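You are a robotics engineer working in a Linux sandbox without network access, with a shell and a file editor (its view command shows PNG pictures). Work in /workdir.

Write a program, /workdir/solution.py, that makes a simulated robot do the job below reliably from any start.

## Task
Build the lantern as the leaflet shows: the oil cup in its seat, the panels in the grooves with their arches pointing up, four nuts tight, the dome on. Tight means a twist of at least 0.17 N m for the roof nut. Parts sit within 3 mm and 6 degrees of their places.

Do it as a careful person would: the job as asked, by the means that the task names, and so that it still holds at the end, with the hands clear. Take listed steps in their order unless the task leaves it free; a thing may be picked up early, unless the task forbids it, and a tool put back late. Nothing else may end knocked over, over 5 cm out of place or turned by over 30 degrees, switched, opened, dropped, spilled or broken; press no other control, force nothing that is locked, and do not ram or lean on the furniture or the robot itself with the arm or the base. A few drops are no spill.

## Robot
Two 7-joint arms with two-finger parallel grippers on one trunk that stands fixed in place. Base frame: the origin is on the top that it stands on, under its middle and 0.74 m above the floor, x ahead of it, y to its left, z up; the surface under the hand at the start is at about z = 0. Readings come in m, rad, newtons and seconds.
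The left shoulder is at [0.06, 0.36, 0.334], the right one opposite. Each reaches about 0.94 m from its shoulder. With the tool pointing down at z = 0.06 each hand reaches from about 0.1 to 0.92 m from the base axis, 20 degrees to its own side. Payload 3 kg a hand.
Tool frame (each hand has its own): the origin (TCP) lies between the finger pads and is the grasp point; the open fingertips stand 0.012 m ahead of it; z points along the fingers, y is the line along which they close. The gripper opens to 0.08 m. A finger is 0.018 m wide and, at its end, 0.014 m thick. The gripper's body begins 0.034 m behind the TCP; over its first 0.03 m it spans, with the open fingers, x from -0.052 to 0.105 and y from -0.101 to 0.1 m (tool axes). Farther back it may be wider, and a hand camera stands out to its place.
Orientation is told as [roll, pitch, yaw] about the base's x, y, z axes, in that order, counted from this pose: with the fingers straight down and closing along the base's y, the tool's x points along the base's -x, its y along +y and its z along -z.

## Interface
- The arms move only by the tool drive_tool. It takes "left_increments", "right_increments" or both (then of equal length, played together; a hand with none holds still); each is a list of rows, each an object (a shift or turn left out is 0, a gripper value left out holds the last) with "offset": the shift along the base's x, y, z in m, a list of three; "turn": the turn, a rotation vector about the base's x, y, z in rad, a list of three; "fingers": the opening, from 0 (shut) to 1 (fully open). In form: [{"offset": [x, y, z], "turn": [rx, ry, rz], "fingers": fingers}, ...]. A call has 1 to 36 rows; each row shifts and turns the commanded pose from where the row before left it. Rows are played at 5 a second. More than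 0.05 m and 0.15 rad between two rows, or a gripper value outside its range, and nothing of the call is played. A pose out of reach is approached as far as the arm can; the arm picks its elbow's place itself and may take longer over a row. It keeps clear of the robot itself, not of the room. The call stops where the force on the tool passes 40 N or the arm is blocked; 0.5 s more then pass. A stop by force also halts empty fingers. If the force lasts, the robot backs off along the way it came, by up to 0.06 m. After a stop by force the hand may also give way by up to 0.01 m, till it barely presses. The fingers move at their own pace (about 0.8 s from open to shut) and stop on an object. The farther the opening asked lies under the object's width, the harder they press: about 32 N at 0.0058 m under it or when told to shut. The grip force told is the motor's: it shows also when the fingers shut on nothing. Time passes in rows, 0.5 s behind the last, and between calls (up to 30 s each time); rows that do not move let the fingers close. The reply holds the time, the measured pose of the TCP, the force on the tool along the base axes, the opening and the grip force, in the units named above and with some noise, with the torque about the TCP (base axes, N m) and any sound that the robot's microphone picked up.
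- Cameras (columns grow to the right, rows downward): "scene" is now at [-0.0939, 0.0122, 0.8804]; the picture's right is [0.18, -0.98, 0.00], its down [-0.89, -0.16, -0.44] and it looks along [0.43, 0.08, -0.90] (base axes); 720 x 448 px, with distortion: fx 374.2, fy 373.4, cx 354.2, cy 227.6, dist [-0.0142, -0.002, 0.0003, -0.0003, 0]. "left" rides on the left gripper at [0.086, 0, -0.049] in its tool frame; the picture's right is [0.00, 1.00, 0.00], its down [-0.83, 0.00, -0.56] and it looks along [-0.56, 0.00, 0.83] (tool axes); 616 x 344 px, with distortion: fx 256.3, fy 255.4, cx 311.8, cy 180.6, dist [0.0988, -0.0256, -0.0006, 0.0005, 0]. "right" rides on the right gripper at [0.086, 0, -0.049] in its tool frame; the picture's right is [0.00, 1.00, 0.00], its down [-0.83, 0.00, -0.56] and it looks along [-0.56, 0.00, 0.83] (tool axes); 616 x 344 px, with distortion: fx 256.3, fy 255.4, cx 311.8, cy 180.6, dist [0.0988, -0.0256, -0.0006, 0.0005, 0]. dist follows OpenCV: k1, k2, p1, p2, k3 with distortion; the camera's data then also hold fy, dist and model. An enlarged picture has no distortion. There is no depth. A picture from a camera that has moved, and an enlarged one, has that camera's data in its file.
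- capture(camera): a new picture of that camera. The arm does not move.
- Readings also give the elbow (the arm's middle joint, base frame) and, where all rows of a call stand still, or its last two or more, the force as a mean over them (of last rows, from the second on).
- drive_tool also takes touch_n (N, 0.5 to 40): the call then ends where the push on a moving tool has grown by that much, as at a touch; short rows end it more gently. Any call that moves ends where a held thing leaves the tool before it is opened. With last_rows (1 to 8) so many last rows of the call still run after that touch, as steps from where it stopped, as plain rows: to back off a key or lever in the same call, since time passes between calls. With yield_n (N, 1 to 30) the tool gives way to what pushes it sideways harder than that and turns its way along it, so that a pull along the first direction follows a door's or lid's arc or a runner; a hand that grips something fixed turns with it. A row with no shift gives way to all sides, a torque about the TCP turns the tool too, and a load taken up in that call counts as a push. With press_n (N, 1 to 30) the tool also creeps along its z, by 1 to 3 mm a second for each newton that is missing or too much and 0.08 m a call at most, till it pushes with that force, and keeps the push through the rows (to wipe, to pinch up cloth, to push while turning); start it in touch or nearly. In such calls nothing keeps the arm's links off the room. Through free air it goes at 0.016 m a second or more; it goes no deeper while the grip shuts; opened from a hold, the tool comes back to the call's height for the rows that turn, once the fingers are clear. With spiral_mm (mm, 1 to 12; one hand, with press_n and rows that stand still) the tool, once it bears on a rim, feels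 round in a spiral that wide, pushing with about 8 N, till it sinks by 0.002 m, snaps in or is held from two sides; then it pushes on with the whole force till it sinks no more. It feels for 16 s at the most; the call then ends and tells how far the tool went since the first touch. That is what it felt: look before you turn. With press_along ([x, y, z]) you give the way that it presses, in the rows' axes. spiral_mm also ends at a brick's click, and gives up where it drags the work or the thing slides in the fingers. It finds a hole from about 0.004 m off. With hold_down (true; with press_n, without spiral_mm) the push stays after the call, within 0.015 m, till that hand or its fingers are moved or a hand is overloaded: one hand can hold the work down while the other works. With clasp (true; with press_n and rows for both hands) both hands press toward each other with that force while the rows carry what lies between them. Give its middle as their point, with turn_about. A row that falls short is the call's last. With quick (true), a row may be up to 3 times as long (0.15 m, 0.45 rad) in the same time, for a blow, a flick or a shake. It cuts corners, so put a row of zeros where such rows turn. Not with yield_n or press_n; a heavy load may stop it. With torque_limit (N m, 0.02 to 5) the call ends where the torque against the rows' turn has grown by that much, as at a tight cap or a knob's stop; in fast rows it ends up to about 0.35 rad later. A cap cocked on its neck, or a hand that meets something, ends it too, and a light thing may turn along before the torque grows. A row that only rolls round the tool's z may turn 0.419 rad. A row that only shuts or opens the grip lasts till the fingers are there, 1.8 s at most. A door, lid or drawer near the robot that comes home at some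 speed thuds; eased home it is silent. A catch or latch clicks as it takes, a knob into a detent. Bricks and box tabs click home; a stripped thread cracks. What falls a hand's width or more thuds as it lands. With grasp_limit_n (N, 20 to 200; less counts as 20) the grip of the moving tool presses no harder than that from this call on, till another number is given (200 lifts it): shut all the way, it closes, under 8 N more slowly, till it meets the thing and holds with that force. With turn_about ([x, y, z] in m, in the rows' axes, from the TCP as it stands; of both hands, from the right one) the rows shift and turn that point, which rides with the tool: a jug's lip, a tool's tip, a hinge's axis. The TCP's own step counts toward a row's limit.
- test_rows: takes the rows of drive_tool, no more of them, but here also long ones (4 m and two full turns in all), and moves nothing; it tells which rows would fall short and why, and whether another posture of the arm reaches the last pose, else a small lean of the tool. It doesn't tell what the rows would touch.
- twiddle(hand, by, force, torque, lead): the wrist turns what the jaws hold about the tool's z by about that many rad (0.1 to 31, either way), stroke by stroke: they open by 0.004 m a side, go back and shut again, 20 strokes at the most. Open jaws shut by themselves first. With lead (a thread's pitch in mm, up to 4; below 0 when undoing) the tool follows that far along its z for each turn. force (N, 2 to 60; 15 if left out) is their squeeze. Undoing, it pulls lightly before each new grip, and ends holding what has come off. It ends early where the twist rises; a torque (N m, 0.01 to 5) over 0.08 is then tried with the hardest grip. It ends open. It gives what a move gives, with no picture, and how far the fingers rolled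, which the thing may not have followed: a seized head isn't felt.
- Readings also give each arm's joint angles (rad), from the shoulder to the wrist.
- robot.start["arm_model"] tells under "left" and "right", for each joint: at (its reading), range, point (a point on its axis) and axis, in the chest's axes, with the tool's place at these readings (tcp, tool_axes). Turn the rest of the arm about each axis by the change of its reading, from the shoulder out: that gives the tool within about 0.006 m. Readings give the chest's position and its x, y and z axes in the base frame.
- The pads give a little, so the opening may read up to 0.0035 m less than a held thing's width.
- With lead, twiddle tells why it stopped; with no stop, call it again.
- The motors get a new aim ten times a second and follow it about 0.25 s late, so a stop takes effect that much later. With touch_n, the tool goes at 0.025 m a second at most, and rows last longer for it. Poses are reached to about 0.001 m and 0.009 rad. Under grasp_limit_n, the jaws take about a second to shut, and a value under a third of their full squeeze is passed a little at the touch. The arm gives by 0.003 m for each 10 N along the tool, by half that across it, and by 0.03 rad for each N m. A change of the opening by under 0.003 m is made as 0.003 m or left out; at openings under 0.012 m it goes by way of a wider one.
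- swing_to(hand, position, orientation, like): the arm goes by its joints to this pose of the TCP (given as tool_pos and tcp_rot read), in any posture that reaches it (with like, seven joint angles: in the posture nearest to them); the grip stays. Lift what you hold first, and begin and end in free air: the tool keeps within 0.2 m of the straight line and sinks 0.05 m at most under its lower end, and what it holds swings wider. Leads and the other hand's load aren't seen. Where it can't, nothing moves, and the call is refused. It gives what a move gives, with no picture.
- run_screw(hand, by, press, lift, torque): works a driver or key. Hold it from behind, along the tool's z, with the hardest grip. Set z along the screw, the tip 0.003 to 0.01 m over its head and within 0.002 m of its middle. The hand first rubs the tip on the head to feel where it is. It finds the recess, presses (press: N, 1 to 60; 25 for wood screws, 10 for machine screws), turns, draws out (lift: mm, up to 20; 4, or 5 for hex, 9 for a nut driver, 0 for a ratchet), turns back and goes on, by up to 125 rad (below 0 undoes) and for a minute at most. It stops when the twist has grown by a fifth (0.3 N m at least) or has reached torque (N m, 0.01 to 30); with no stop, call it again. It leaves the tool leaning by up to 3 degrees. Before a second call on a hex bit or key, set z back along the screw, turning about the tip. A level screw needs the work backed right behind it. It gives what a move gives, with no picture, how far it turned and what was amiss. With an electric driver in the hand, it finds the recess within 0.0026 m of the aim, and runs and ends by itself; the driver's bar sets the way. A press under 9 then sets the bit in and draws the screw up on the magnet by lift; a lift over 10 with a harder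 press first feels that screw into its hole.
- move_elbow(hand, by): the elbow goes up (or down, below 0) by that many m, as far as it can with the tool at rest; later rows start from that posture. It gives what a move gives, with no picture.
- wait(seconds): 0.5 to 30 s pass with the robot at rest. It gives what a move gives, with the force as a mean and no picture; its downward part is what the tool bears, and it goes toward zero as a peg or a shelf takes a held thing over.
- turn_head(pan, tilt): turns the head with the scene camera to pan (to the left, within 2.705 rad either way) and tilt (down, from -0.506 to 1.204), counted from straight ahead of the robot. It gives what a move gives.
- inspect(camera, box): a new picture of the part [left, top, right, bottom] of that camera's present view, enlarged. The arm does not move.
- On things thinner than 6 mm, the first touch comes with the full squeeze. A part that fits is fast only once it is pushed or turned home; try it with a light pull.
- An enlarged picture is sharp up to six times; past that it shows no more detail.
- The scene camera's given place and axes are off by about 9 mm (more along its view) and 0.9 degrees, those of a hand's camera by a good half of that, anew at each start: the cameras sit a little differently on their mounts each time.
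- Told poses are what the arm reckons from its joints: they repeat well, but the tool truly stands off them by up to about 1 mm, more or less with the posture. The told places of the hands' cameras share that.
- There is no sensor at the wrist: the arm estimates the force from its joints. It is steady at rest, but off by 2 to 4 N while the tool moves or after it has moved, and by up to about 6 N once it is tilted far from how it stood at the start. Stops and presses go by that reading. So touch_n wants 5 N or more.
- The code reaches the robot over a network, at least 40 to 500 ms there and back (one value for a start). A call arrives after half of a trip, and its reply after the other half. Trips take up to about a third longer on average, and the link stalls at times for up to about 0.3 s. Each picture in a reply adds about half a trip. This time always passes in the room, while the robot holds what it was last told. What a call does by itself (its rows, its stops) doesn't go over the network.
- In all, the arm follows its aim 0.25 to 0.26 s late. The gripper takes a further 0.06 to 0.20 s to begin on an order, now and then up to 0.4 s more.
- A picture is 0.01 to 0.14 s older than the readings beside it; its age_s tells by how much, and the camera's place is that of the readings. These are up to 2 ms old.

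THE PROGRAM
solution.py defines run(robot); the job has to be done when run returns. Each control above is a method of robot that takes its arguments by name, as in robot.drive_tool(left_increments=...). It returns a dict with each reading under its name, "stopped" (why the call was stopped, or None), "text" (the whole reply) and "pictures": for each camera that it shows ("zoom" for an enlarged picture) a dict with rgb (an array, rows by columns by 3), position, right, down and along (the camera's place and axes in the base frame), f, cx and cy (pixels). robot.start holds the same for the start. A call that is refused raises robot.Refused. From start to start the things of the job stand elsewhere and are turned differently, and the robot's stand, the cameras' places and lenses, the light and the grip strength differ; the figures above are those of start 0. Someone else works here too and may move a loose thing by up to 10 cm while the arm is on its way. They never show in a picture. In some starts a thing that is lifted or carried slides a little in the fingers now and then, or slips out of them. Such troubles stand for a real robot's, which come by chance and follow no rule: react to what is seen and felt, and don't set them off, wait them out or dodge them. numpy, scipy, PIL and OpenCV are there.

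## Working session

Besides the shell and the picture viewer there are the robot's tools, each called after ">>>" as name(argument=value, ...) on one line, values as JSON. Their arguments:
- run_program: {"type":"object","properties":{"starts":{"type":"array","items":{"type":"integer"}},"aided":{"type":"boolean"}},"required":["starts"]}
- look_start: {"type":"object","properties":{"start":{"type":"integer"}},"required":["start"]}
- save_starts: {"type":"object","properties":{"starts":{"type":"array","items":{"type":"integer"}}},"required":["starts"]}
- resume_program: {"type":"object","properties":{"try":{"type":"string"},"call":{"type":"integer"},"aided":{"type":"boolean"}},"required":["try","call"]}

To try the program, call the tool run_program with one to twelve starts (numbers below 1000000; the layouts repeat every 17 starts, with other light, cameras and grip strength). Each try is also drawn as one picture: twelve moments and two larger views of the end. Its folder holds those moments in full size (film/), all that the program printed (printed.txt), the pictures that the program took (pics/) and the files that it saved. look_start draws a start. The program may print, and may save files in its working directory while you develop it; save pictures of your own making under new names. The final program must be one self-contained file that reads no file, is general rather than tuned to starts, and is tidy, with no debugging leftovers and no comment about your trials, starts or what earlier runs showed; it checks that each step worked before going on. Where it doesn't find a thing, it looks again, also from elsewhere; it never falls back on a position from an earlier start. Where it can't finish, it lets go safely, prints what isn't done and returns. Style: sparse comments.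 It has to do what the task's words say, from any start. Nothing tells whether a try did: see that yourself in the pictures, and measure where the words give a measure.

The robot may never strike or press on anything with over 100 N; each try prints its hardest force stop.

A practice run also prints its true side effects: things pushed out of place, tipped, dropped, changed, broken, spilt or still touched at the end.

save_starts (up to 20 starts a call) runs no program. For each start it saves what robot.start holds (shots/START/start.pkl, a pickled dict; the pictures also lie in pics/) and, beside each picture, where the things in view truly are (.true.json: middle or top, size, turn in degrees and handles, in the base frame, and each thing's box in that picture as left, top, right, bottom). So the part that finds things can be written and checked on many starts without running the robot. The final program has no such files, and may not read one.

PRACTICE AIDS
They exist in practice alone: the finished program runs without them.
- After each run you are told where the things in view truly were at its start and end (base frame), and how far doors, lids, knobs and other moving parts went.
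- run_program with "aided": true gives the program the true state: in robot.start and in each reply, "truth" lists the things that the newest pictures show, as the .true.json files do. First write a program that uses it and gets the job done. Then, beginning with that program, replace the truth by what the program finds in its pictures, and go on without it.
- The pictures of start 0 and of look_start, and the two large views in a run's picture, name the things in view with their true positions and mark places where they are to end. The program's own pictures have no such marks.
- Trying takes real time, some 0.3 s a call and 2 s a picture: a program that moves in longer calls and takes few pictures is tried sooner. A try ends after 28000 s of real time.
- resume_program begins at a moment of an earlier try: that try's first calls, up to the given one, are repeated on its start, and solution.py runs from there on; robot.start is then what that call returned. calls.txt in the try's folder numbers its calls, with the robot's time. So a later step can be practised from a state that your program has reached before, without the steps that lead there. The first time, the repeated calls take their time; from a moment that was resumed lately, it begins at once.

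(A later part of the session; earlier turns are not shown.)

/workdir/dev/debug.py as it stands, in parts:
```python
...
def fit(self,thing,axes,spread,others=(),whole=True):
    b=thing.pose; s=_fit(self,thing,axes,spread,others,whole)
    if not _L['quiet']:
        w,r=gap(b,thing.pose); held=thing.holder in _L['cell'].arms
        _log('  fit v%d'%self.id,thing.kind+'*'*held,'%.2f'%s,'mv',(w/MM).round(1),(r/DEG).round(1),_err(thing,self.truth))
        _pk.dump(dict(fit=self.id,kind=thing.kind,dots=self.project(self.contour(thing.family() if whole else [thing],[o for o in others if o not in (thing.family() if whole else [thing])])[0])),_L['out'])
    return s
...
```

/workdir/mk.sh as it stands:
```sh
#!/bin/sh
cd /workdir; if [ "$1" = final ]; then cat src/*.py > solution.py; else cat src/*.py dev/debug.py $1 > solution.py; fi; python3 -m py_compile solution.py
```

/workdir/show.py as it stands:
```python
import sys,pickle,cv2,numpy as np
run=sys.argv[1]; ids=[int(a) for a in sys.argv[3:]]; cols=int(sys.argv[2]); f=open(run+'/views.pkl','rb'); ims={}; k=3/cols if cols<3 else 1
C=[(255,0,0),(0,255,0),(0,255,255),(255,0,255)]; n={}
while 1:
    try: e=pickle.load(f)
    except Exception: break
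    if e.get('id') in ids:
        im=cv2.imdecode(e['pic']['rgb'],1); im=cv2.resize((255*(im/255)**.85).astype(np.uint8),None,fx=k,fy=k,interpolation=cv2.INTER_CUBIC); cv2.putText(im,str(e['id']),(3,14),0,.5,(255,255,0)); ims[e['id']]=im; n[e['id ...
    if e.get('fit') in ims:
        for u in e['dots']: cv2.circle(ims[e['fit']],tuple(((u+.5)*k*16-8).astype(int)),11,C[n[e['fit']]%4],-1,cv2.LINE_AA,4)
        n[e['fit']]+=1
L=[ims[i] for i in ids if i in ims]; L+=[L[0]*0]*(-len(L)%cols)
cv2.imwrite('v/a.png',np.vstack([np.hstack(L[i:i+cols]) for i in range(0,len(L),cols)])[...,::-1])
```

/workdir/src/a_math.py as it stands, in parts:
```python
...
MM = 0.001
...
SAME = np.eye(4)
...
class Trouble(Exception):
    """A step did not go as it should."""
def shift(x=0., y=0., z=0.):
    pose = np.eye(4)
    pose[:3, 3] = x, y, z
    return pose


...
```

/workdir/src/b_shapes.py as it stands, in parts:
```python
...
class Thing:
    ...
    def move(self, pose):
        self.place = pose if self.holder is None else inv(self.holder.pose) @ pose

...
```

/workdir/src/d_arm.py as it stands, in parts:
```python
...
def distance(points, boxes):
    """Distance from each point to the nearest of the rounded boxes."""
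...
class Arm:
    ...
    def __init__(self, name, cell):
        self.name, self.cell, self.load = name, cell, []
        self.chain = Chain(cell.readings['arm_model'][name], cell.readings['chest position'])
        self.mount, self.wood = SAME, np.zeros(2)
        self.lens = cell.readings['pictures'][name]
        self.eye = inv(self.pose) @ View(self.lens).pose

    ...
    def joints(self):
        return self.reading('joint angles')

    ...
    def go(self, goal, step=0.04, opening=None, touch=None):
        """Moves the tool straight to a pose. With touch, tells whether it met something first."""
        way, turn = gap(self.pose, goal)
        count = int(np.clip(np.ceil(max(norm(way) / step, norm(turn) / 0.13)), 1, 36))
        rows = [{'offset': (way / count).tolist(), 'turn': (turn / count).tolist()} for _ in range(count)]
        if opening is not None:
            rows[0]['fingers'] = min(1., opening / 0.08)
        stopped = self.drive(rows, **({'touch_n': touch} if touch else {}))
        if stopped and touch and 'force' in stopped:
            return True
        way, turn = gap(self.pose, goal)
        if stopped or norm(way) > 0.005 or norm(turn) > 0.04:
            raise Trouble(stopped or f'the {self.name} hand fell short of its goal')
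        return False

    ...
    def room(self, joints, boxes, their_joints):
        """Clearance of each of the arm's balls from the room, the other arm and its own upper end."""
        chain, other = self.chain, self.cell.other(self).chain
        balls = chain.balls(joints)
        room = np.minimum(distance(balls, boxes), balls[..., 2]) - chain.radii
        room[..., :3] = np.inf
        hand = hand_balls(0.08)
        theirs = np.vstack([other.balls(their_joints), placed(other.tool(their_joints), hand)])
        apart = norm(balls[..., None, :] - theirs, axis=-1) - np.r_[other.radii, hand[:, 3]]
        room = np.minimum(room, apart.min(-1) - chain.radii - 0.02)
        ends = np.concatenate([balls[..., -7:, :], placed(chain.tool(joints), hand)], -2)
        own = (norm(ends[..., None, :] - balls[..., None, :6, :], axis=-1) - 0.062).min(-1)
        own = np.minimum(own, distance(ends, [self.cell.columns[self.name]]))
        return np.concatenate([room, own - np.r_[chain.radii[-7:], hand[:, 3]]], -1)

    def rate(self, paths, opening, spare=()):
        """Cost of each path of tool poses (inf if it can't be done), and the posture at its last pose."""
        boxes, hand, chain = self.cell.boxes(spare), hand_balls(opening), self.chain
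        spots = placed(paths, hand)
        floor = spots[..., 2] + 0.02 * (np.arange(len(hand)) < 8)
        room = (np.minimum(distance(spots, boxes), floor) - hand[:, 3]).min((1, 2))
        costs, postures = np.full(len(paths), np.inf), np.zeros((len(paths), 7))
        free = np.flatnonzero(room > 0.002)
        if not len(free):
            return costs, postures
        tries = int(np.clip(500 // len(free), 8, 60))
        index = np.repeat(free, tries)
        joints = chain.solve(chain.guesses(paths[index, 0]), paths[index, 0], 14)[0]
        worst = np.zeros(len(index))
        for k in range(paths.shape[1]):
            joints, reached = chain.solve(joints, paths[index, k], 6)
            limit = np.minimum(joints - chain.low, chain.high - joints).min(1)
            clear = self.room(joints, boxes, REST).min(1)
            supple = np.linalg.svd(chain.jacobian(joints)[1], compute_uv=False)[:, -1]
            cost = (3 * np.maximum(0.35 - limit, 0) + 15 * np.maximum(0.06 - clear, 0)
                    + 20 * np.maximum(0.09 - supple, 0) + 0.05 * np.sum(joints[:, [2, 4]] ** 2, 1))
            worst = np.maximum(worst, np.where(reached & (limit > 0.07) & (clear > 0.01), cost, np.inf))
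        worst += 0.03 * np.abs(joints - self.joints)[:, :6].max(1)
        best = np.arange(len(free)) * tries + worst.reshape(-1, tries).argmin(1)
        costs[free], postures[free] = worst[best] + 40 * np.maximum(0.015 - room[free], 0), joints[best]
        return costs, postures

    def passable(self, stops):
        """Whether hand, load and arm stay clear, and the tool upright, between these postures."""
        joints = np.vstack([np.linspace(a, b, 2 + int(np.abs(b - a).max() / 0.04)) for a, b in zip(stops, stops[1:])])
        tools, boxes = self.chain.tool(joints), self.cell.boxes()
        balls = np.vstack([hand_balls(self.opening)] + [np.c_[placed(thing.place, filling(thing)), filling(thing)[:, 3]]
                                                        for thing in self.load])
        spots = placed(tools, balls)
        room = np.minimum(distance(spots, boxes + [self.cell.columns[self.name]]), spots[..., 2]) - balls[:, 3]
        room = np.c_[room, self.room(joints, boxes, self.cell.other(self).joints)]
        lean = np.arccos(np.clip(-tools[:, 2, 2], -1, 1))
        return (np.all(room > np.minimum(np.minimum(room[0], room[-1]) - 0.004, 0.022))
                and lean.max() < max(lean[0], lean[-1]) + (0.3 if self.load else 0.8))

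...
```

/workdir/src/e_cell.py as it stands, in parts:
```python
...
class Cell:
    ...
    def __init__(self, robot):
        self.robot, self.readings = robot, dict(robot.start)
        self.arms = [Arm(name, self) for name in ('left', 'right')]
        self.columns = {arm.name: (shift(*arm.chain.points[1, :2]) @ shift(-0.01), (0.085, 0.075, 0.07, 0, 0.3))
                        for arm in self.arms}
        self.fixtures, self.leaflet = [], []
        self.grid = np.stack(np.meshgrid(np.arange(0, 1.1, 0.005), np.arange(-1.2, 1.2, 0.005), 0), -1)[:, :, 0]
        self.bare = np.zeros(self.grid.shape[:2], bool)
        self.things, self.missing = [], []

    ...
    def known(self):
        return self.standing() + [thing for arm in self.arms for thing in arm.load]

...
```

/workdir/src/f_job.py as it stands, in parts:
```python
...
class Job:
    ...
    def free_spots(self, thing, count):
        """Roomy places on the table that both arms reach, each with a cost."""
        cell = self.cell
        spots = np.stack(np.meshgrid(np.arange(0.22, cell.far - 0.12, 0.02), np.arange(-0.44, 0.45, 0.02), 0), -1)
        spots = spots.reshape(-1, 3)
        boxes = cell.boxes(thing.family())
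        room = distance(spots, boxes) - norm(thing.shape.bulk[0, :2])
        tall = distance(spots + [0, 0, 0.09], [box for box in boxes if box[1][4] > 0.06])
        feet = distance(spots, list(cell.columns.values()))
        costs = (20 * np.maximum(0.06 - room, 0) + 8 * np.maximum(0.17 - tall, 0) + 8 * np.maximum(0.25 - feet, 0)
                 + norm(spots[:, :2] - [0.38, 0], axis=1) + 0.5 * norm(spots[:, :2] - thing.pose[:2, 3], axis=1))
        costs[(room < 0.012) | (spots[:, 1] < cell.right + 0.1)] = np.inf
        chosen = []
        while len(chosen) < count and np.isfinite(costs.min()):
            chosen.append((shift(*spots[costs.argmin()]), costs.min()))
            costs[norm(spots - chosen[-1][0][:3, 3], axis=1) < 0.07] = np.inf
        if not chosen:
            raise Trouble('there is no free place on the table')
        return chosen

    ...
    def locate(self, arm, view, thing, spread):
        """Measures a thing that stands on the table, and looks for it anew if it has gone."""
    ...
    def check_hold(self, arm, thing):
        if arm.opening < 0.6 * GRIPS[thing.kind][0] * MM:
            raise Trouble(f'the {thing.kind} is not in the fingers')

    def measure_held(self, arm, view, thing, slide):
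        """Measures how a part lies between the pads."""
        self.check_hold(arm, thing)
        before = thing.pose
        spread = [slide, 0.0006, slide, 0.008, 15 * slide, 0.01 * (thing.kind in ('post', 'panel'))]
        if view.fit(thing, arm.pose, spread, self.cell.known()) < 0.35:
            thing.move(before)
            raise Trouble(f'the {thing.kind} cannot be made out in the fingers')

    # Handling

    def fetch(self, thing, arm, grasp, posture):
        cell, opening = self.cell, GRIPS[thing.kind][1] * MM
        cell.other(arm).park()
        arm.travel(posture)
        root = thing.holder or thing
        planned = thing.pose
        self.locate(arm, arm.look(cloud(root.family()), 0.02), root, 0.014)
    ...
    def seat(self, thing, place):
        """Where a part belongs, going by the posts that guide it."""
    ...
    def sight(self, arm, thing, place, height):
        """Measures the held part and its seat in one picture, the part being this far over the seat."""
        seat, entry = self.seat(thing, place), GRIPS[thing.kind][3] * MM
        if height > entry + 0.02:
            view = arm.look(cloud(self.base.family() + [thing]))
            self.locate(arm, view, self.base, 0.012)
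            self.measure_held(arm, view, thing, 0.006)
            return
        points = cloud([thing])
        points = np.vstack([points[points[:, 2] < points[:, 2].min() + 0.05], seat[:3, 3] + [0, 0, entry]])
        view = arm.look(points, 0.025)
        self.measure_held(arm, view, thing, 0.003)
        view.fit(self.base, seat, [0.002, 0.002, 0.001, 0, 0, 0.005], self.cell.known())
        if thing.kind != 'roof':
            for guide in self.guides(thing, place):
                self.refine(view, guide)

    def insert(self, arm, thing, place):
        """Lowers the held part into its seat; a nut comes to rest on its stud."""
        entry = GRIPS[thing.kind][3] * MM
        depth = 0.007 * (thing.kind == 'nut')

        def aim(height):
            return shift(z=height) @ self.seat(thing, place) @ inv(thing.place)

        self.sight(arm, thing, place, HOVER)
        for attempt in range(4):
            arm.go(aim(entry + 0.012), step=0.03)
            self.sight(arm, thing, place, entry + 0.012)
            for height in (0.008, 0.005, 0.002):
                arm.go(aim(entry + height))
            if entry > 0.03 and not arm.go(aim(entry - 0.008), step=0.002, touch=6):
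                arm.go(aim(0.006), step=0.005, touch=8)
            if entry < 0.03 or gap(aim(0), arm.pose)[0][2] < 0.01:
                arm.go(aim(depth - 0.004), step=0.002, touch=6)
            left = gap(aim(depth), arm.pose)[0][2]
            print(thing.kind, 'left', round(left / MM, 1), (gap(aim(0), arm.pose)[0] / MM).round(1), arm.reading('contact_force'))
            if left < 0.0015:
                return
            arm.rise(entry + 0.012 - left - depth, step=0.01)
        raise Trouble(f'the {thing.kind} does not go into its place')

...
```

```bash
cd /workdir; python3 - <<'E'
p='src/d_arm.py'; s=open(p).read()
s=s.replace("distance(ends, [self.cell.columns[self.name]]))","distance(ends, self.cell.columns))")
s=s.replace("boxes + [self.cell.columns[self.name]]","boxes + self.cell.columns")
s=s.replace("self.mount, self.wood = SAME, np.zeros(2)\n        self.lens","self.mount, self.wood, self.barred = SAME, np.zeros(2), []\n        self.lens")
s=s.replace("""        if stopped or norm(way) > 0.005 or norm(turn) > 0.04:
""","""        if stopped or norm(way) > 0.005 or norm(turn) > 0.04:
            self.barred.append(goal)
""")
s=s.replace("""        costs[free], postures[free] = worst[best] + 40 * np.maximum(0.015 - room[free], 0), joints[best]
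""","""        costs[free], postures[free] = worst[best] + 40 * np.maximum(0.015 - room[free], 0), joints[best]
        for pose in self.barred:
            apart = np.abs(paths - pose)
            costs += 1.5 * np.any((apart[..., 3].max(-1) < 0.04) & (apart[..., :3].max((-1, -2)) < 0.25), 1)
""")
s=s.replace("reached & (limit > 0.07)","reached & (limit > 0.09)")
open(p,'w').write(s)
p='src/e_cell.py'; s=open(p).read()
old=s[s.index("        self.columns = {"):s.index("        self.fixtures, self.leaflet = [], []")]
s=s.replace(old,"""        self.columns = [(shift(*arm.chain.points[1, :2]), box) for arm in self.arms
                        for box in ((0.1, 0.09, 0.08, 0, 0.15), (0.08, 0.08, 0.08, 0, 0.3))]
""")
open(p,'w').write(s)
p='src/f_job.py'; s=open(p).read()
s=s.replace("distance(spots, list(cell.columns.values()))","distance(spots, cell.columns)")
open(p,'w').write(s)
E
./mk.sh
```

```text
(no output)
```

>>> run_program(starts=[5], aided=true)

```text
start 5: the program ran to its end; ended at 320 s after 237 calls; force stops 0; side effects: jl panel3 is still touched; picture: runs/015_start5/film.png
truly, at the start (base frame, m): lantern base middle [0.376, -0.107, 0.009], turned 178.0 degrees; oil cup middle [0.197, -0.096, 0.013], turned -85.0 degrees; lantern roof middle [0.548, -0.047, 0.009], turned -95.0 degrees; grooved post middle [0.242, 0.28, 0.064], turned -119.0 degrees; pierced panel middle [0.471, 0.125, 0.052], turned -74.0 degrees; grooved post middle [0.216, 0.234, 0.064], turned -119.0 degrees; pierced panel middle [0.509, 0.136, 0.052], turned -74.0 degrees; grooved post middle [0.191, 0.189, 0.064], turned -119.0 degrees; pierced panel middle [0.547, 0.147, 0.052], turned -74.0 degrees; grooved post middle [0.166, 0.143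, 0.064], turned -119.0 degrees; pierced panel middle [0.586, 0.159, 0.052], turned -74.0 degrees; lantern dome middle [0.305, -0.319, 0.039], turned 112.0 degrees; roof nut middle [0.254, -0.408, 0.012], turned -40.0 degrees; roof nut middle [0.456, -0.311, 0.012], turned 172.0 degrees; roof nut middle [0.248, -0.173, 0.012], turned -165.0 degrees; roof nut middle [0.3, -0.204, 0.012], turned 79.0 degrees
truly, at the end (base frame, m): lantern base middle [0.373, -0.106, 0.009], turned -178.0 degrees; oil cup middle [0.374, -0.106, 0.026], turned 156.0 degrees; lantern roof middle [0.548, -0.047, 0.009], turned -95.0 degrees; grooved post middle [0.413, -0.064, 0.06], turned -178.0 degrees; pierced panel middle [0.474, 0.125, 0.051], turned -73.0 degrees; grooved post middle [0.33, -0.066, 0.06], turned -88.0 degrees; pierced panel middle [0.512, 0.136, 0.051], turned -73.0 degrees; grooved post middle [0.415, -0.145, 0.06], turned 92.0 degrees; pierced panel middle [0.55, 0.148, 0.051], turned -73.0 degrees; grooved post middle [0.333, -0.148, 0.06], turned 2.0 degrees; pierced panel middle [0.379, -0.064, 0.174], turned 1.0 degrees; lantern dome middle [0.305, -0.319, 0.039], turned 112.0 degrees; roof nut middle [0.254, -0.408, 0.012], turned -40.0 degrees; roof nut middle [0.456, -0.311, 0.012], turned 172.0 degrees; roof nut middle [0.248, -0.173, 0.012], turned -165.0 degrees; roof nut middle [0.3, -0.204, 0.012], turned 79.0 degrees
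[194] trouble: the panel does not go into its place
[230] trouble: the panel does not go into its place
[236] trouble: the left hand fell short of its goal
[237] not finished: the left hand fell short of its goal
```

```bash
cd /workdir; sed -n '/fetch post/,$p' runs/015_start5/log.txt | cut -c1-150 | head -100
```

```text
[47 58s] fetch post right  
[52 68s]   fit v52 post rack 0.75 mv [ 1.4  0.6 -0.9] [0.  0.  0.1] 
[54 70s]   fit v54 post 0.71 mv [-0.2 -0.   0. ] [ 0.3  0.2 -0.7] err [-1.4 -0.8 -1.4] -1.0 tilt 0.4/0
[60 77s]   fit v60 post* 0.75 mv [ 0.2 -0.6 -0. ] [ 0.1 -0.  -0.1] err [-0.8 -0.8 -0.8] 0.3 tilt 0.4/0
[62 81s] insert right post 
[63 81s]   fit v63 base 0.86 mv [ 0.9 -0.5  0.4] [0.  0.  0.1] err [-0.4  0.4  0.4] 0.2 tilt 0.0/0
[63 81s]   fit v63 post* 0.85 mv [ 0.  -0.6  0.8] [0.4 0.  0. ] err [-1.4 -0.8 -0.8] 0.2 tilt 0.3/0
[65 83s]   fit v65 post* 0.84 mv [-0.5  1.1 -1.5] [ 0.6  0.1 -0.1] err [-1.7  0.  -2.2] 0.3 tilt 0.9/0
[65 83s]   fit v65 base 0.71 mv [-0.4  0.1 -1.7] [ 0.   0.  -0.2] err [-0.8  0.5 -1.3] -0.0 tilt 0.0/0
[69 88s] ## post left -0.3 [-0.1  0.5 -0.3] [-0.2 -1.6 -1.7]
[69 88s] release right post base 
[73 92s]   fit v73 base 0.81 mv [ 0.5 -0.2 -0.2] [0.  0.  0.1] err [-0.4  0.3 -0.2] 0.1 tilt 0.0/0
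[73 92s]   fit v73 post 0.78 mv [-0.   0.2  0. ] [ 0.4 -0.  -0.6] err [-1.1 -0.3 -0.7] -0.4 tilt 0.4/0
[73 92s] choose ('post', np.float64(1.55), 'right', array([ 0.63,  0.4 ,  0.75,  1.92, -0.34,  0.94, -1.1 ]), 'tilt 0') cpu 1.3
[73 92s] fetch post right  
[76 96s]   fit v76 post rack 0.70 mv [ 0.1 -0.1 -0.8] [0.  0.  0.1] 
[78 98s]   fit v78 post 0.72 mv [-0.1  0.   0. ] [ 0.3  0.2 -0.8] err [-0.6 -0.2 -1.3] -0.9 tilt 0.4/0
[84 105s]   fit v84 post* 0.75 mv [-0.1 -1.3  0.5] [-0.2 -0.5 -0.1] err [-1.5 -1.1 -1.1] 0.2 tilt 0.2/0
[85 108s] insert right post 
[86 108s]   fit v86 base 0.84 mv [-0.   0.4  0.2] [ 0.   0.  -0.1] err [-0.4  0.7  0.2] 0.0 tilt 0.0/0
[86 108s]   fit v86 post* 0.82 mv [ 1.   0.8 -0.3] [0.1 0.1 0.1] err [-0.1 -0.1 -0.3] 0.3 tilt 0.1/0
[88 110s]   fit v88 post* 0.79 mv [-0.7 -0.4 -0.1] [-0.1 -0.9 -0.1] err [-0.7  0.2 -0.3] -0.3 tilt 0.8/0
[88 110s]   fit v88 base 0.78 mv [ 0.1 -0.4 -1. ] [0.  0.  0.2] err [-0.3  0.2 -0.8] 0.2 tilt 0.0/0
[92 115s] ## post left 0.1 [-0.5  0.   0.1] [-0.7 -2.2 -0.3]
[92 115s] release right post base 
[96 119s]   fit v96 base 0.77 mv [ 0.2  0.3 -0.4] [ 0.   0.  -0.2] err [-0.1  0.6 -0.4] 0.0 tilt 0.0/0
[96 119s]   fit v96 post 0.79 mv [-0.3  0.2  0. ] [ 0.2  0.3 -0.2] err [-0.7 -0.1 -0.9] -0.1 tilt 0.4/0
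[96 119s] choose ('post', np.float64(0.97), 'right', array([ 0.35,  0.31,  1.02,  2.12, -0.35,  0.89, -2.62]), 'tilt 0') cpu 1.1
[96 119s] fetch post right  
[100 124s]   fit v100 post rack 0.85 mv [-0.2  0.5  0.3] [ 0.   0.  -0.1] 
[102 126s]   fit v102 post 0.77 mv [ 0.2 -0.7 -0. ] [-0.3  0.4 -0.2] err [-0.6 -0.1 -0.3] -0.4 tilt 0.5/0
[108 134s]   fit v108 post* 0.75 mv [-0.8 -0.  -1.5] [0.6 0.1 0. ] err [-0.9 -0.6 -0.8] -0.2 tilt 0.7/0
[110 138s] insert right post 
[111 138s]   fit v111 base 0.80 mv [-0.3 -0.4  0.1] [0.  0.  0.2] err [-0.4  0.2  0.1] 0.2 tilt 0.0/0
[111 138s]   fit v111 post* 0.88 mv [-1.3 -0.9  0.3] [ 0.8  0.2 -0. ] err [-1.4 -0.8 -1.1] -0.2 tilt 0.7/0
[113 140s]   fit v113 post* 0.90 mv [0.4 0.2 0.2] [-1.2  0.  -0. ] err [-1.4  0.7 -1.3] 0.3 tilt 1.2/1
[113 140s]   fit v113 base 0.59 mv [-0.3  0.6 -0.8] [ 0.  0. -0.] err [-0.7  0.8 -0.7] 0.1 tilt 0.0/0
[117 145s] ## post left 0.2 [ 0.7 -0.2  0.2] [-0.9 -0.9 -2.4]
[117 145s] release right post base 
[121 149s]   fit v121 base 0.78 mv [ 0.3 -0.5  0. ] [0.  0.  0.2] err [-0.4  0.3  0. ] 0.3 tilt 0.0/0
[121 149s]   fit v121 post 0.67 mv [ 0.1  0.1 -0. ] [ 0.4 -0.1 -0.1] err [-0.5 -0.2 -0.5] 0.2 tilt 0.4/0
[121 149s] choose ('post', np.float64(1.99), 'right', array([0.77, 0.02, 0.53, 2.36, 0.49, 0.75, 1.44]), 'tilt 20') cpu 1.1
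[121 149s] fetch post right  
[124 155s]   fit v124 post rack 0.87 mv [-0.7 -0.6 -1. ] [0.  0.  0.1] 
[126 157s]   fit v126 post 0.73 mv [ 0.2 -0.1  0.1] [-0.3 -0.  -0.3] err [-2.1  0.4 -1.4] -0.4 tilt 0.3/0
[132 164s]   fit v132 post* 0.83 mv [-0.2 -0.2  1. ] [-0.   0.4  0. ] err [-1.7  0.3 -0.8] -0.3 tilt 0.2/0
[134 170s] insert right post 
[135 170s]   fit v135 base 0.71 mv [0.1 0.  0.2] [ 0.   0.  -0.2] err [-0.2  0.3  0.2] 0.1 tilt 0.0/0
[135 170s]   fit v135 post* 0.81 mv [-0.5  0.   0.2] [ 0.3  0.1 -0.1] err [-1.  -0.8  0.1] 0.2 tilt 0.3/0
[137 172s]   fit v137 post* 0.88 mv [-0.   0.3 -1. ] [-0.7 -0.1 -0. ] err [-0.6 -0.3 -0.8] 0.1 tilt 0.6/0
[137 172s]   fit v137 base 0.58 mv [-0.2 -0.8  0.3] [0.  0.  0.1] err [-0.5 -0.4  0.5] 0.2 tilt 0.0/0
[141 177s] ## post left -1.4 [ 0.1  0.5 -1.4] [ 0.4 -2.  -1.5]
[141 177s] release right post base 
[145 180s]   fit v145 base 0.74 mv [ 0.1  0.6 -0. ] [0.  0.  0.1] err [-0.3  0.2 -0. ] 0.3 tilt 0.0/0
[145 180s]   fit v145 post 0.69 mv [ 0.2  0.  -0. ] [ 0.4 -0.1 -0.6] err [-0.4 -1.  -0.5] -0.3 tilt 0.4/0
[145 180s] choose ('panel', np.float64(0.7), 'left', array([ 0.37,  0.18, -0.  ,  2.13,  0.  ,  0.83, -0.92]), 'tilt 0') cpu 1.5
[145 180s] fetch panel left  
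[148 187s]   fit v148 panel rack 0.66 mv [-2.1  0.4 -0.5] [ 0.  0. -0.] 
[150 189s]   fit v150 panel 0.59 mv [1.2 0.6 0. ] [ 0.2 -0.6  0.3] err [ 0.7  0.  -1. ] 0.6 tilt 0.6/2
[156 196s]   fit v156 panel* 0.70 mv [-1.8  0.6  0.8] [-0.6  0.2  0.2] err [-2.   0.4  1.2] 0.0 tilt 0.4/1
[157 200s] insert left panel 
[158 200s]   fit v158 base 0.78 mv [ 0.2  0.4 -0.5] [0.  0.  0.1] err [-0.1  0.6 -0.5] 0.4 tilt 0.0/0
[158 200s]   fit v158 panel* 0.72 mv [-1.   1.2  5.2] [ 0.3 -2.  -0.1] err [-4.6 -0.2  5.6] -0.3 tilt 1.8/0
[160 201s]   fit v160 panel* 0.76 mv [ 0.2 -0.1  0.2] [ 0.   0.1 -0.3] err [-3.8 -0.2  5.4] -0.7 tilt 0.2/2
[160 201s]   fit v160 base 0.71 mv [ 0.  -0.1 -0.2] [ 0.   0.  -0.1] err [-0.1  0.5 -0.7] 0.3 tilt 0.0/0
[160 201s]   fit v160 post 0.74 mv [ 0.  -0.1  0. ] [-0.2 -0.1  2.8] err [-0.9  0.1 -1.2] 2.5 tilt 0.2/0
[160 201s]   fit v160 post 0.59 mv [ 0.   0.2 -0. ] [-0.2 -0.2  0.6] err [-1.1  0.1 -1.2] 0.7 tilt 0.1/0
[166 212s] ## panel left 7.8 [-0.6 -0.3  7.8] [0.5 1.  1.7]
[169 215s]   fit v169 panel* 0.74 mv [0.1 0.1 0.8] [-0.1 -0.1  0. ] err [-3.9 -0.7  6.3] -0.1 tilt 0.1/2
[169 215s]   fit v169 base 0.73 mv [ 0.  -0.1 -0.3] [ 0.  0. -0.] err [-0.1  0.4 -1. ] 0.2 tilt 0.0/0
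[169 215s]   fit v169 post 0.80 mv [ 0.3 -0.5  0. ] [-0.2  0.1 -2. ] err [-0.5 -0.3 -1.5] 0.5 tilt 0.0/0
[169 215s]   fit v169 post 0.68 mv [ 0.  -0.1 -0. ] [ 0.1 -0.  -1. ] err [-1.  -0.2 -1.5] -0.3 tilt 0.2/0
[175 225s] ## panel left 9.1 [-0.7 -0.1  9.1] [0.9 0.7 1.4]
[178 229s]   fit v178 panel* 0.68 mv [-0.5 -0.1  0.1] [-0.1 -0.2 -0. ] err [-4.4  0.   6.6] -0.2 tilt 0.2/2
[178 229s]   fit v178 base 0.76 mv [ 0.  -0.1 -0.1] [ 0.  0. -0.] err [-0.   0.3 -1.1] 0.2 tilt 0.0/0
[178 229s]   fit v178 post 0.79 mv [ 0.1 -0.1 -0. ] [-0.1 -0.1 -0. ] err [-0.5 -0.4 -1.6] 0.5 tilt 0.2/0
[178 229s]   fit v178 post 0.66 mv [ 0.1 -0.  -0. ] [ 0.  -0.  -0.6] err [-1.  -0.3 -1.6] -0.9 tilt 0.2/0
[184 238s] ## panel left 9.4 [-0.7  0.1  9.4] [-0.1  0.5  2.2]
[187 242s]   fit v187 panel* 0.75 mv [ 0.   0.  -0.2] [ 0.   0.2 -0. ] err [-4.2 -0.3  6.2] 0.1 tilt 0.1/2
[187 242s]   fit v187 base 0.75 mv [-0.   0.1  0.2] [ 0.  0. -0.] err [-0.1  0.4 -0.9] 0.2 tilt 0.0/0
[187 242s]   fit v187 post 0.78 mv [0.2 0.2 0. ] [0.1 0.4 0. ] err [-1.  -0.2 -1.4] 0.5 tilt 0.2/1
[187 242s]   fit v187 post 0.64 mv [ 0.1 -0.   0. ] [ 0.1 -0.1  0.3] err [-1.  -0.2 -1.4] 0.5 tilt 0.3/0
[193 252s] ## panel left 8.8 [-0.9 -0.3  8.8] [ 1.7 -0.5  2.1]
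[194 255s] ## trouble: the panel does not go into its place
[194 255s] recover
[197 262s] insert left panel 
[198 262s]   fit v198 base 0.76 mv [-1.2  1.6 -0.7] [0.  0.  0.1] err [-1.3  2.  -0.7] 0.3 tilt 0.0/0
[198 262s]   fit v198 panel* 0.77 mv [-0.7  0.8  3. ] [0.  1.1 0.5] err [4.1 0.9 9.5] -0.0 tilt 1.2/2
[200 263s]   fit v200 panel* 0.73 mv [ 2.3 -0.2  0.2] [ 0.1 -1.2 -0. ] err [ 5.3  0.8 10.2] 0.1 tilt 1.4/4
[200 263s]   fit v200 base 0.73 mv [-0.1 -0.5 -0.3] [0.  0.  0.1] err [-1.4  1.5 -1.1] 0.4 tilt 0.0/0
[200 263s]   fit v200 post 0.74 mv [-0.2  0.2  0. ] [ 0.2  0.  -1. ] err [-1.7  1.  -1.5] -0.4 tilt 0.3/0
[200 263s]   fit v200 post 0.80 mv [-0.2 -0.2  0. ] [-0.1 -0.2 -0.9] err [-1.9  0.7 -1.5] -0.3 tilt 0.3/1
[205 272s] ## panel left 14.3 [ 1.4 -0.6 14.3] [ 6.2  1.2 -2.5]
[208 275s]   fit v208 panel* 0.73 mv [0.7 0.  0.7] [-0.   0.1  0.1] err [ 6.2  0.9 10.3] 0.3 tilt 0.1/3
[208 275s]   fit v208 base 0.58 mv [-1.1  0.  -0.1] [0.  0.  0.6] err [-1.5  0.6 -1.1] -1.0 tilt 0.0/0
[208 275s]   fit v208 post 0.76 mv [-0.4  0.7  0. ] [-0.2 -0.4  1.8] err [-0.9  0.4 -1.5] 0.0 tilt 0.2/0
[208 275s]   fit v208 post 0.86 mv [-0.5 -0.1  0. ] [ 0.2 -0.2  2.5] err [-1.1  1.1 -1.6] -0.2 tilt 0.5/0
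[213 284s] ## panel left 16.8 [ 0.9 -0.7 16.8] [ 6.  -1.  -1.1]
[216 287s]   fit v216 panel* 0.78 mv [-2.3 -0.1  0.3] [-0.1  1.  -0.2] err [ 3.9  0.5 10.2] 0.3 tilt 1.3/2
[216 287s]   fit v216 base 0.48 mv [-1.  -0.7 -0.2] [0.  0.  0.4] err [-1.5 -0.1 -1.3] -1.6 tilt 0.0/0
```

```bash
cd /workdir; python3 show.py runs/015_start5 2 150 156 158 160
```

```text
(no output)
```

View /workdir/v/a.png

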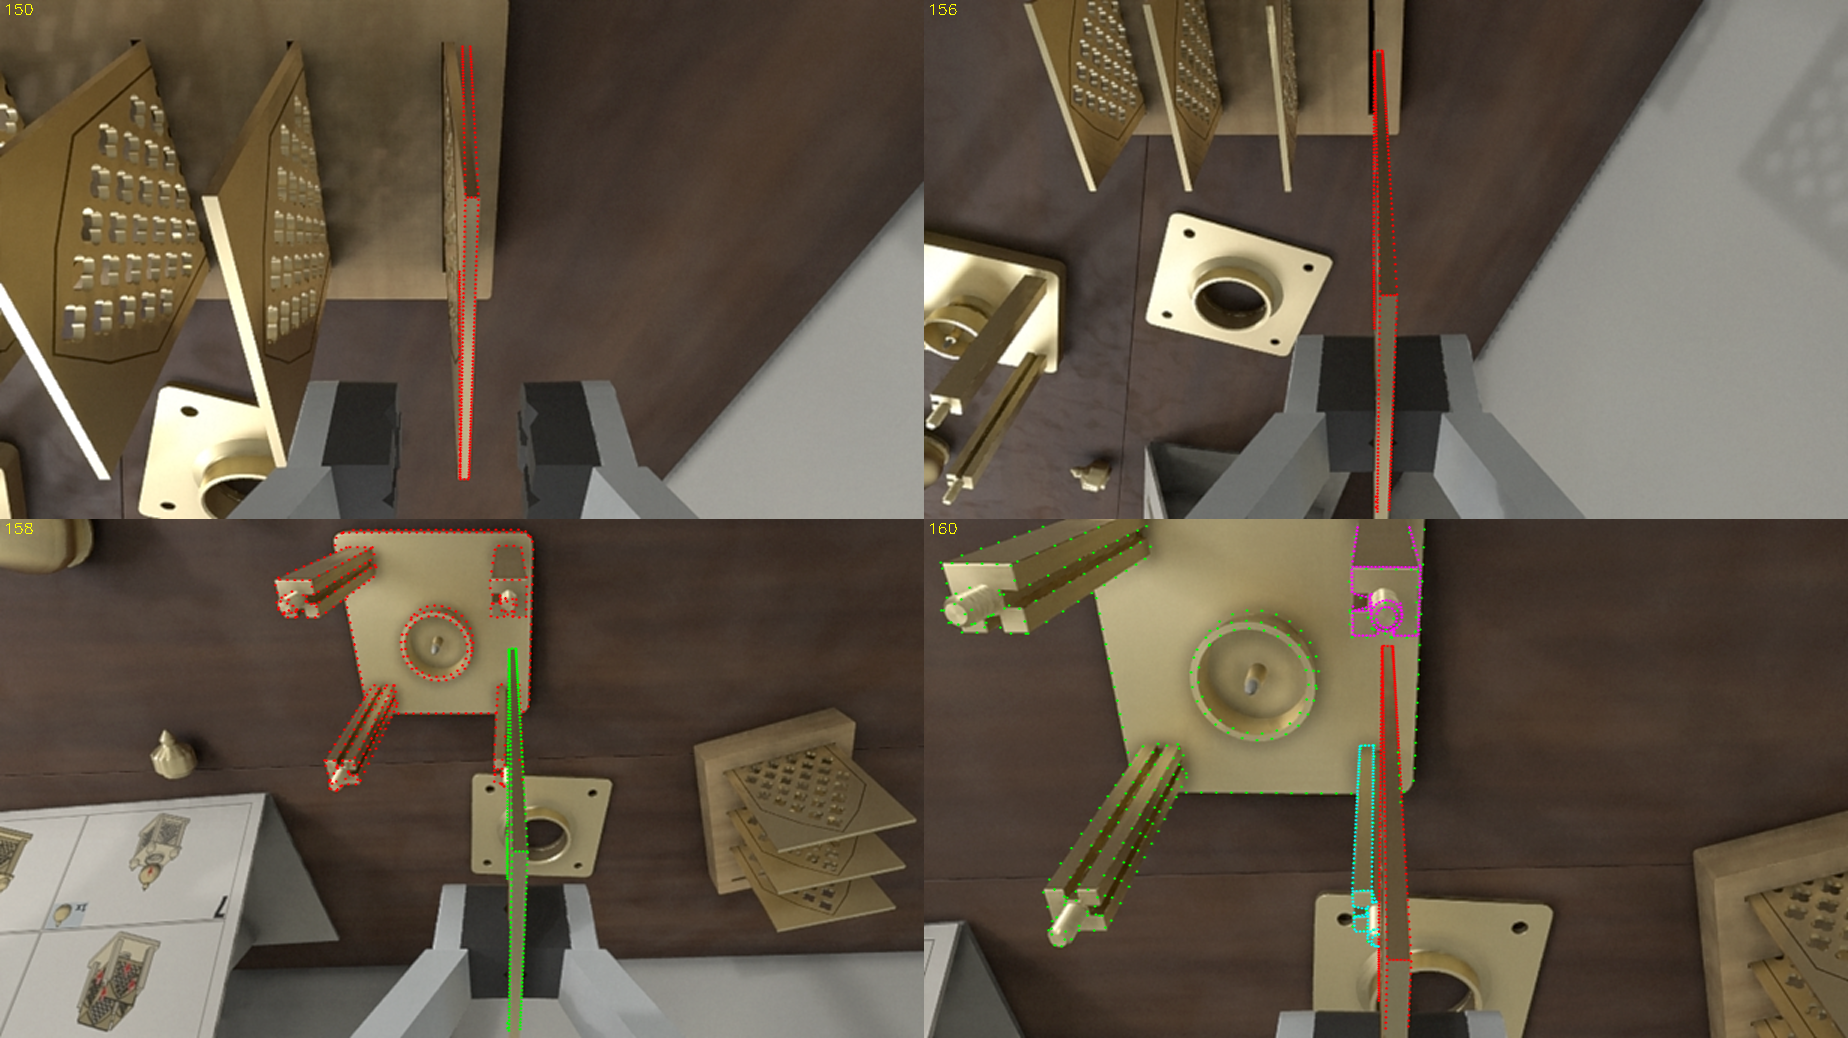

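```bash
cd /workdir; python3 show.py runs/015_start5 2 29 35 39 47; python3 - <<'E'
p='src/f_job.py'; s=open(p).read()
old=s[s.index("    def measure_held("):s.index("    # Handling")]
new='''    def measure_held(self, arm, view, thing, slide):
        """Measures how a part lies between the pads. A slender one shows too little to tell a sideways slide."""
        self.check_hold(arm, thing)
        before, slender = thing.pose, thing.kind in ('post', 'panel')
        spread = [0.0002 if slender else slide, 0.0006, slide, 0.008, 15 * slide, 0.01 * slender]
        if view.fit(thing, arm.pose, spread, self.cell.known()) < 0.35:
            thing.move(before)
            raise Trouble(f'the {thing.kind} cannot be made out in the fingers')

'''
s=s.replace(old,new)
s=s.replace("""            self.locate(arm, view, self.base, 0.012)
            self.measure_held(arm, view, thing, 0.006)
""","""            self.locate(arm, view, self.base, 0.012)
""")
s=s.replace("self.measure_held(arm, view, thing, 0.003)","self.measure_held(arm, view, thing, 0.005)")
s=s.replace("""            return shift(z=height) @ self.seat(thing, place) @ inv(thing.place)
""","""            return shift(z=height) @ self.seat(thing, place) @ inv(thing.place) @ shift(aside * MM)
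""")
s=s.replace("        for attempt in range(4):\n","        for aside in (0, 0, 2, -2, 4, -4):\n")
s=s.replace("if left < 0.0015:","if left < min(0.45 * entry, 0.005):")
open(p,'w').write(s)
E
./mk.sh
```

```text
(no output)
```

View /workdir/v/a.png

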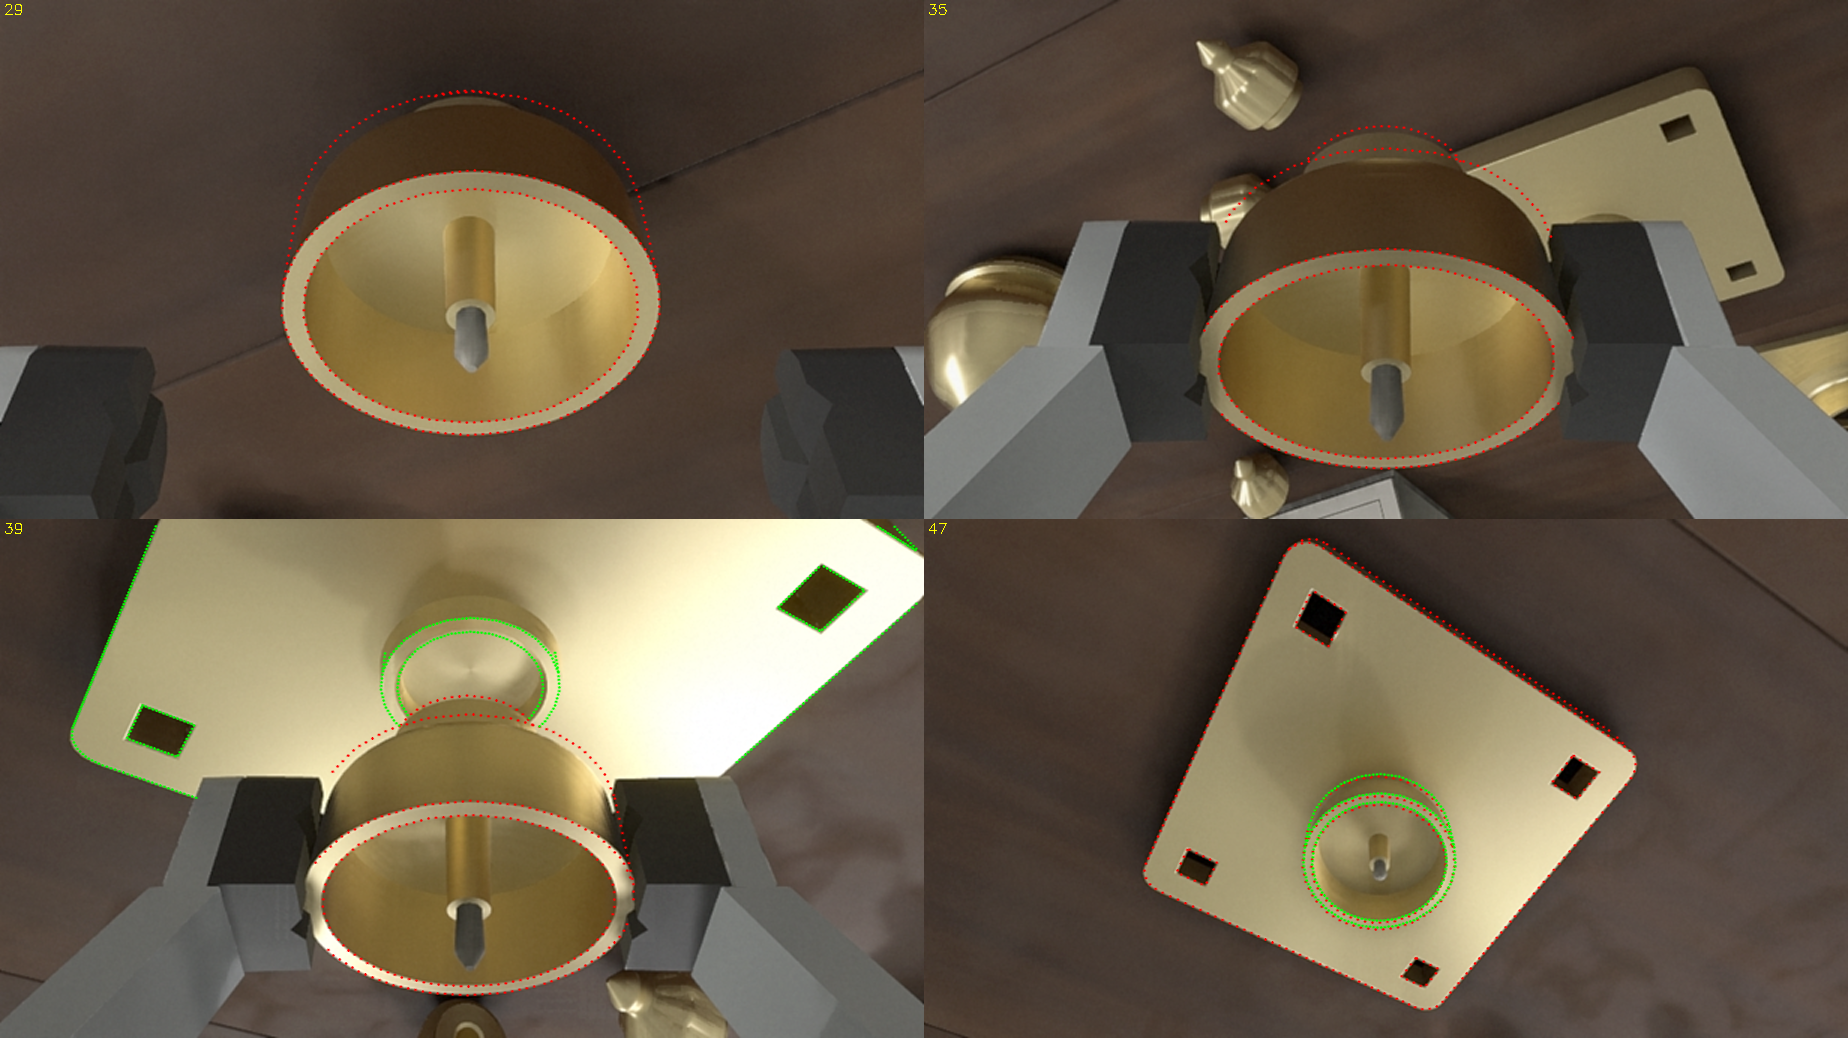

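>>> run_program(starts=[5], aided=true)

```text
start 5: the program ran to its end; ended at 132 s after 120 calls; force stops 0; side effects: jl post2 is still touched; picture: runs/016_start5/film.png
truly, at the start (base frame, m): lantern base middle [0.376, -0.107, 0.009], turned 178.0 degrees; oil cup middle [0.197, -0.096, 0.013], turned -85.0 degrees; lantern roof middle [0.548, -0.047, 0.009], turned -95.0 degrees; grooved post middle [0.242, 0.28, 0.064], turned -119.0 degrees; pierced panel middle [0.471, 0.125, 0.052], turned -74.0 degrees; grooved post middle [0.216, 0.234, 0.064], turned -119.0 degrees; pierced panel middle [0.509, 0.136, 0.052], turned -74.0 degrees; grooved post middle [0.191, 0.189, 0.064], turned -119.0 degrees; pierced panel middle [0.547, 0.147, 0.052], turned -74.0 degrees; grooved post middle [0.166, 0.143, 0.064], turned -119.0 degrees; pierced panel middle [0.586, 0.159, 0.052], turned -74.0 degrees; lantern dome middle [0.305, -0.319, 0.039], turned 112.0 degrees; roof nut middle [0.254, -0.408, 0.012], turned -40.0 degrees; roof nut middle [0.456, -0.311, 0.012], turned 172.0 degrees; roof nut middle [0.248, -0.173, 0.012], turned -165.0 degrees; roof nut middle [0.3, -0.204, 0.012], turned 79.0 degrees
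truly, at the end (base frame, m): lantern base middle [0.377, -0.107, 0.009], turned 178.0 degrees; oil cup middle [0.377, -0.108, 0.026], turned -57.0 degrees; lantern roof middle [0.548, -0.047, 0.009], turned -95.0 degrees; grooved post middle [0.419, -0.067, 0.06], turned 178.0 degrees; pierced panel middle [0.471, 0.125, 0.052], turned -74.0 degrees; grooved post middle [0.337, -0.064, 0.06], turned -92.0 degrees; pierced panel middle [0.509, 0.136, 0.052], turned -74.0 degrees; grooved post middle [0.191, 0.188, 0.199], turned -119.0 degrees; pierced panel middle [0.547, 0.147, 0.052], turned -74.0 degrees; grooved post middle [0.166, 0.143, 0.064], turned -119.0 degrees; pierced panel middle [0.586, 0.159, 0.052], turned -74.0 degrees; lantern dome middle [0.305, -0.319, 0.039], turned 112.0 degrees; roof nut middle [0.254, -0.408, 0.012], turned -40.0 degrees; roof nut middle [0.456, -0.311, 0.012], turned 172.0 degrees; roof nut middle [0.248, -0.173, 0.012], turned -165.0 degrees; roof nut middle [0.3, -0.204, 0.012], turned 79.0 degrees
[112] trouble: swing_to was refused: it found no way there; nothing moved
[112] trouble: swing_to was refused: it found no way there; nothing moved
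[112] trouble: swing_to was refused: it found no way there; nothing moved
[112] trouble: swing_to was refused: it found no way there; nothing moved
[112] trouble: swing_to was refused: it found no way there; nothing moved
[112] trouble: swing_to was refused: it found no way there; nothing moved
[112] trouble: swing_to was refused: it found no way there; nothing moved
[112] trouble: swing_to was refused: it found no way there; nothing moved
[112] not finished: it failed too often
```

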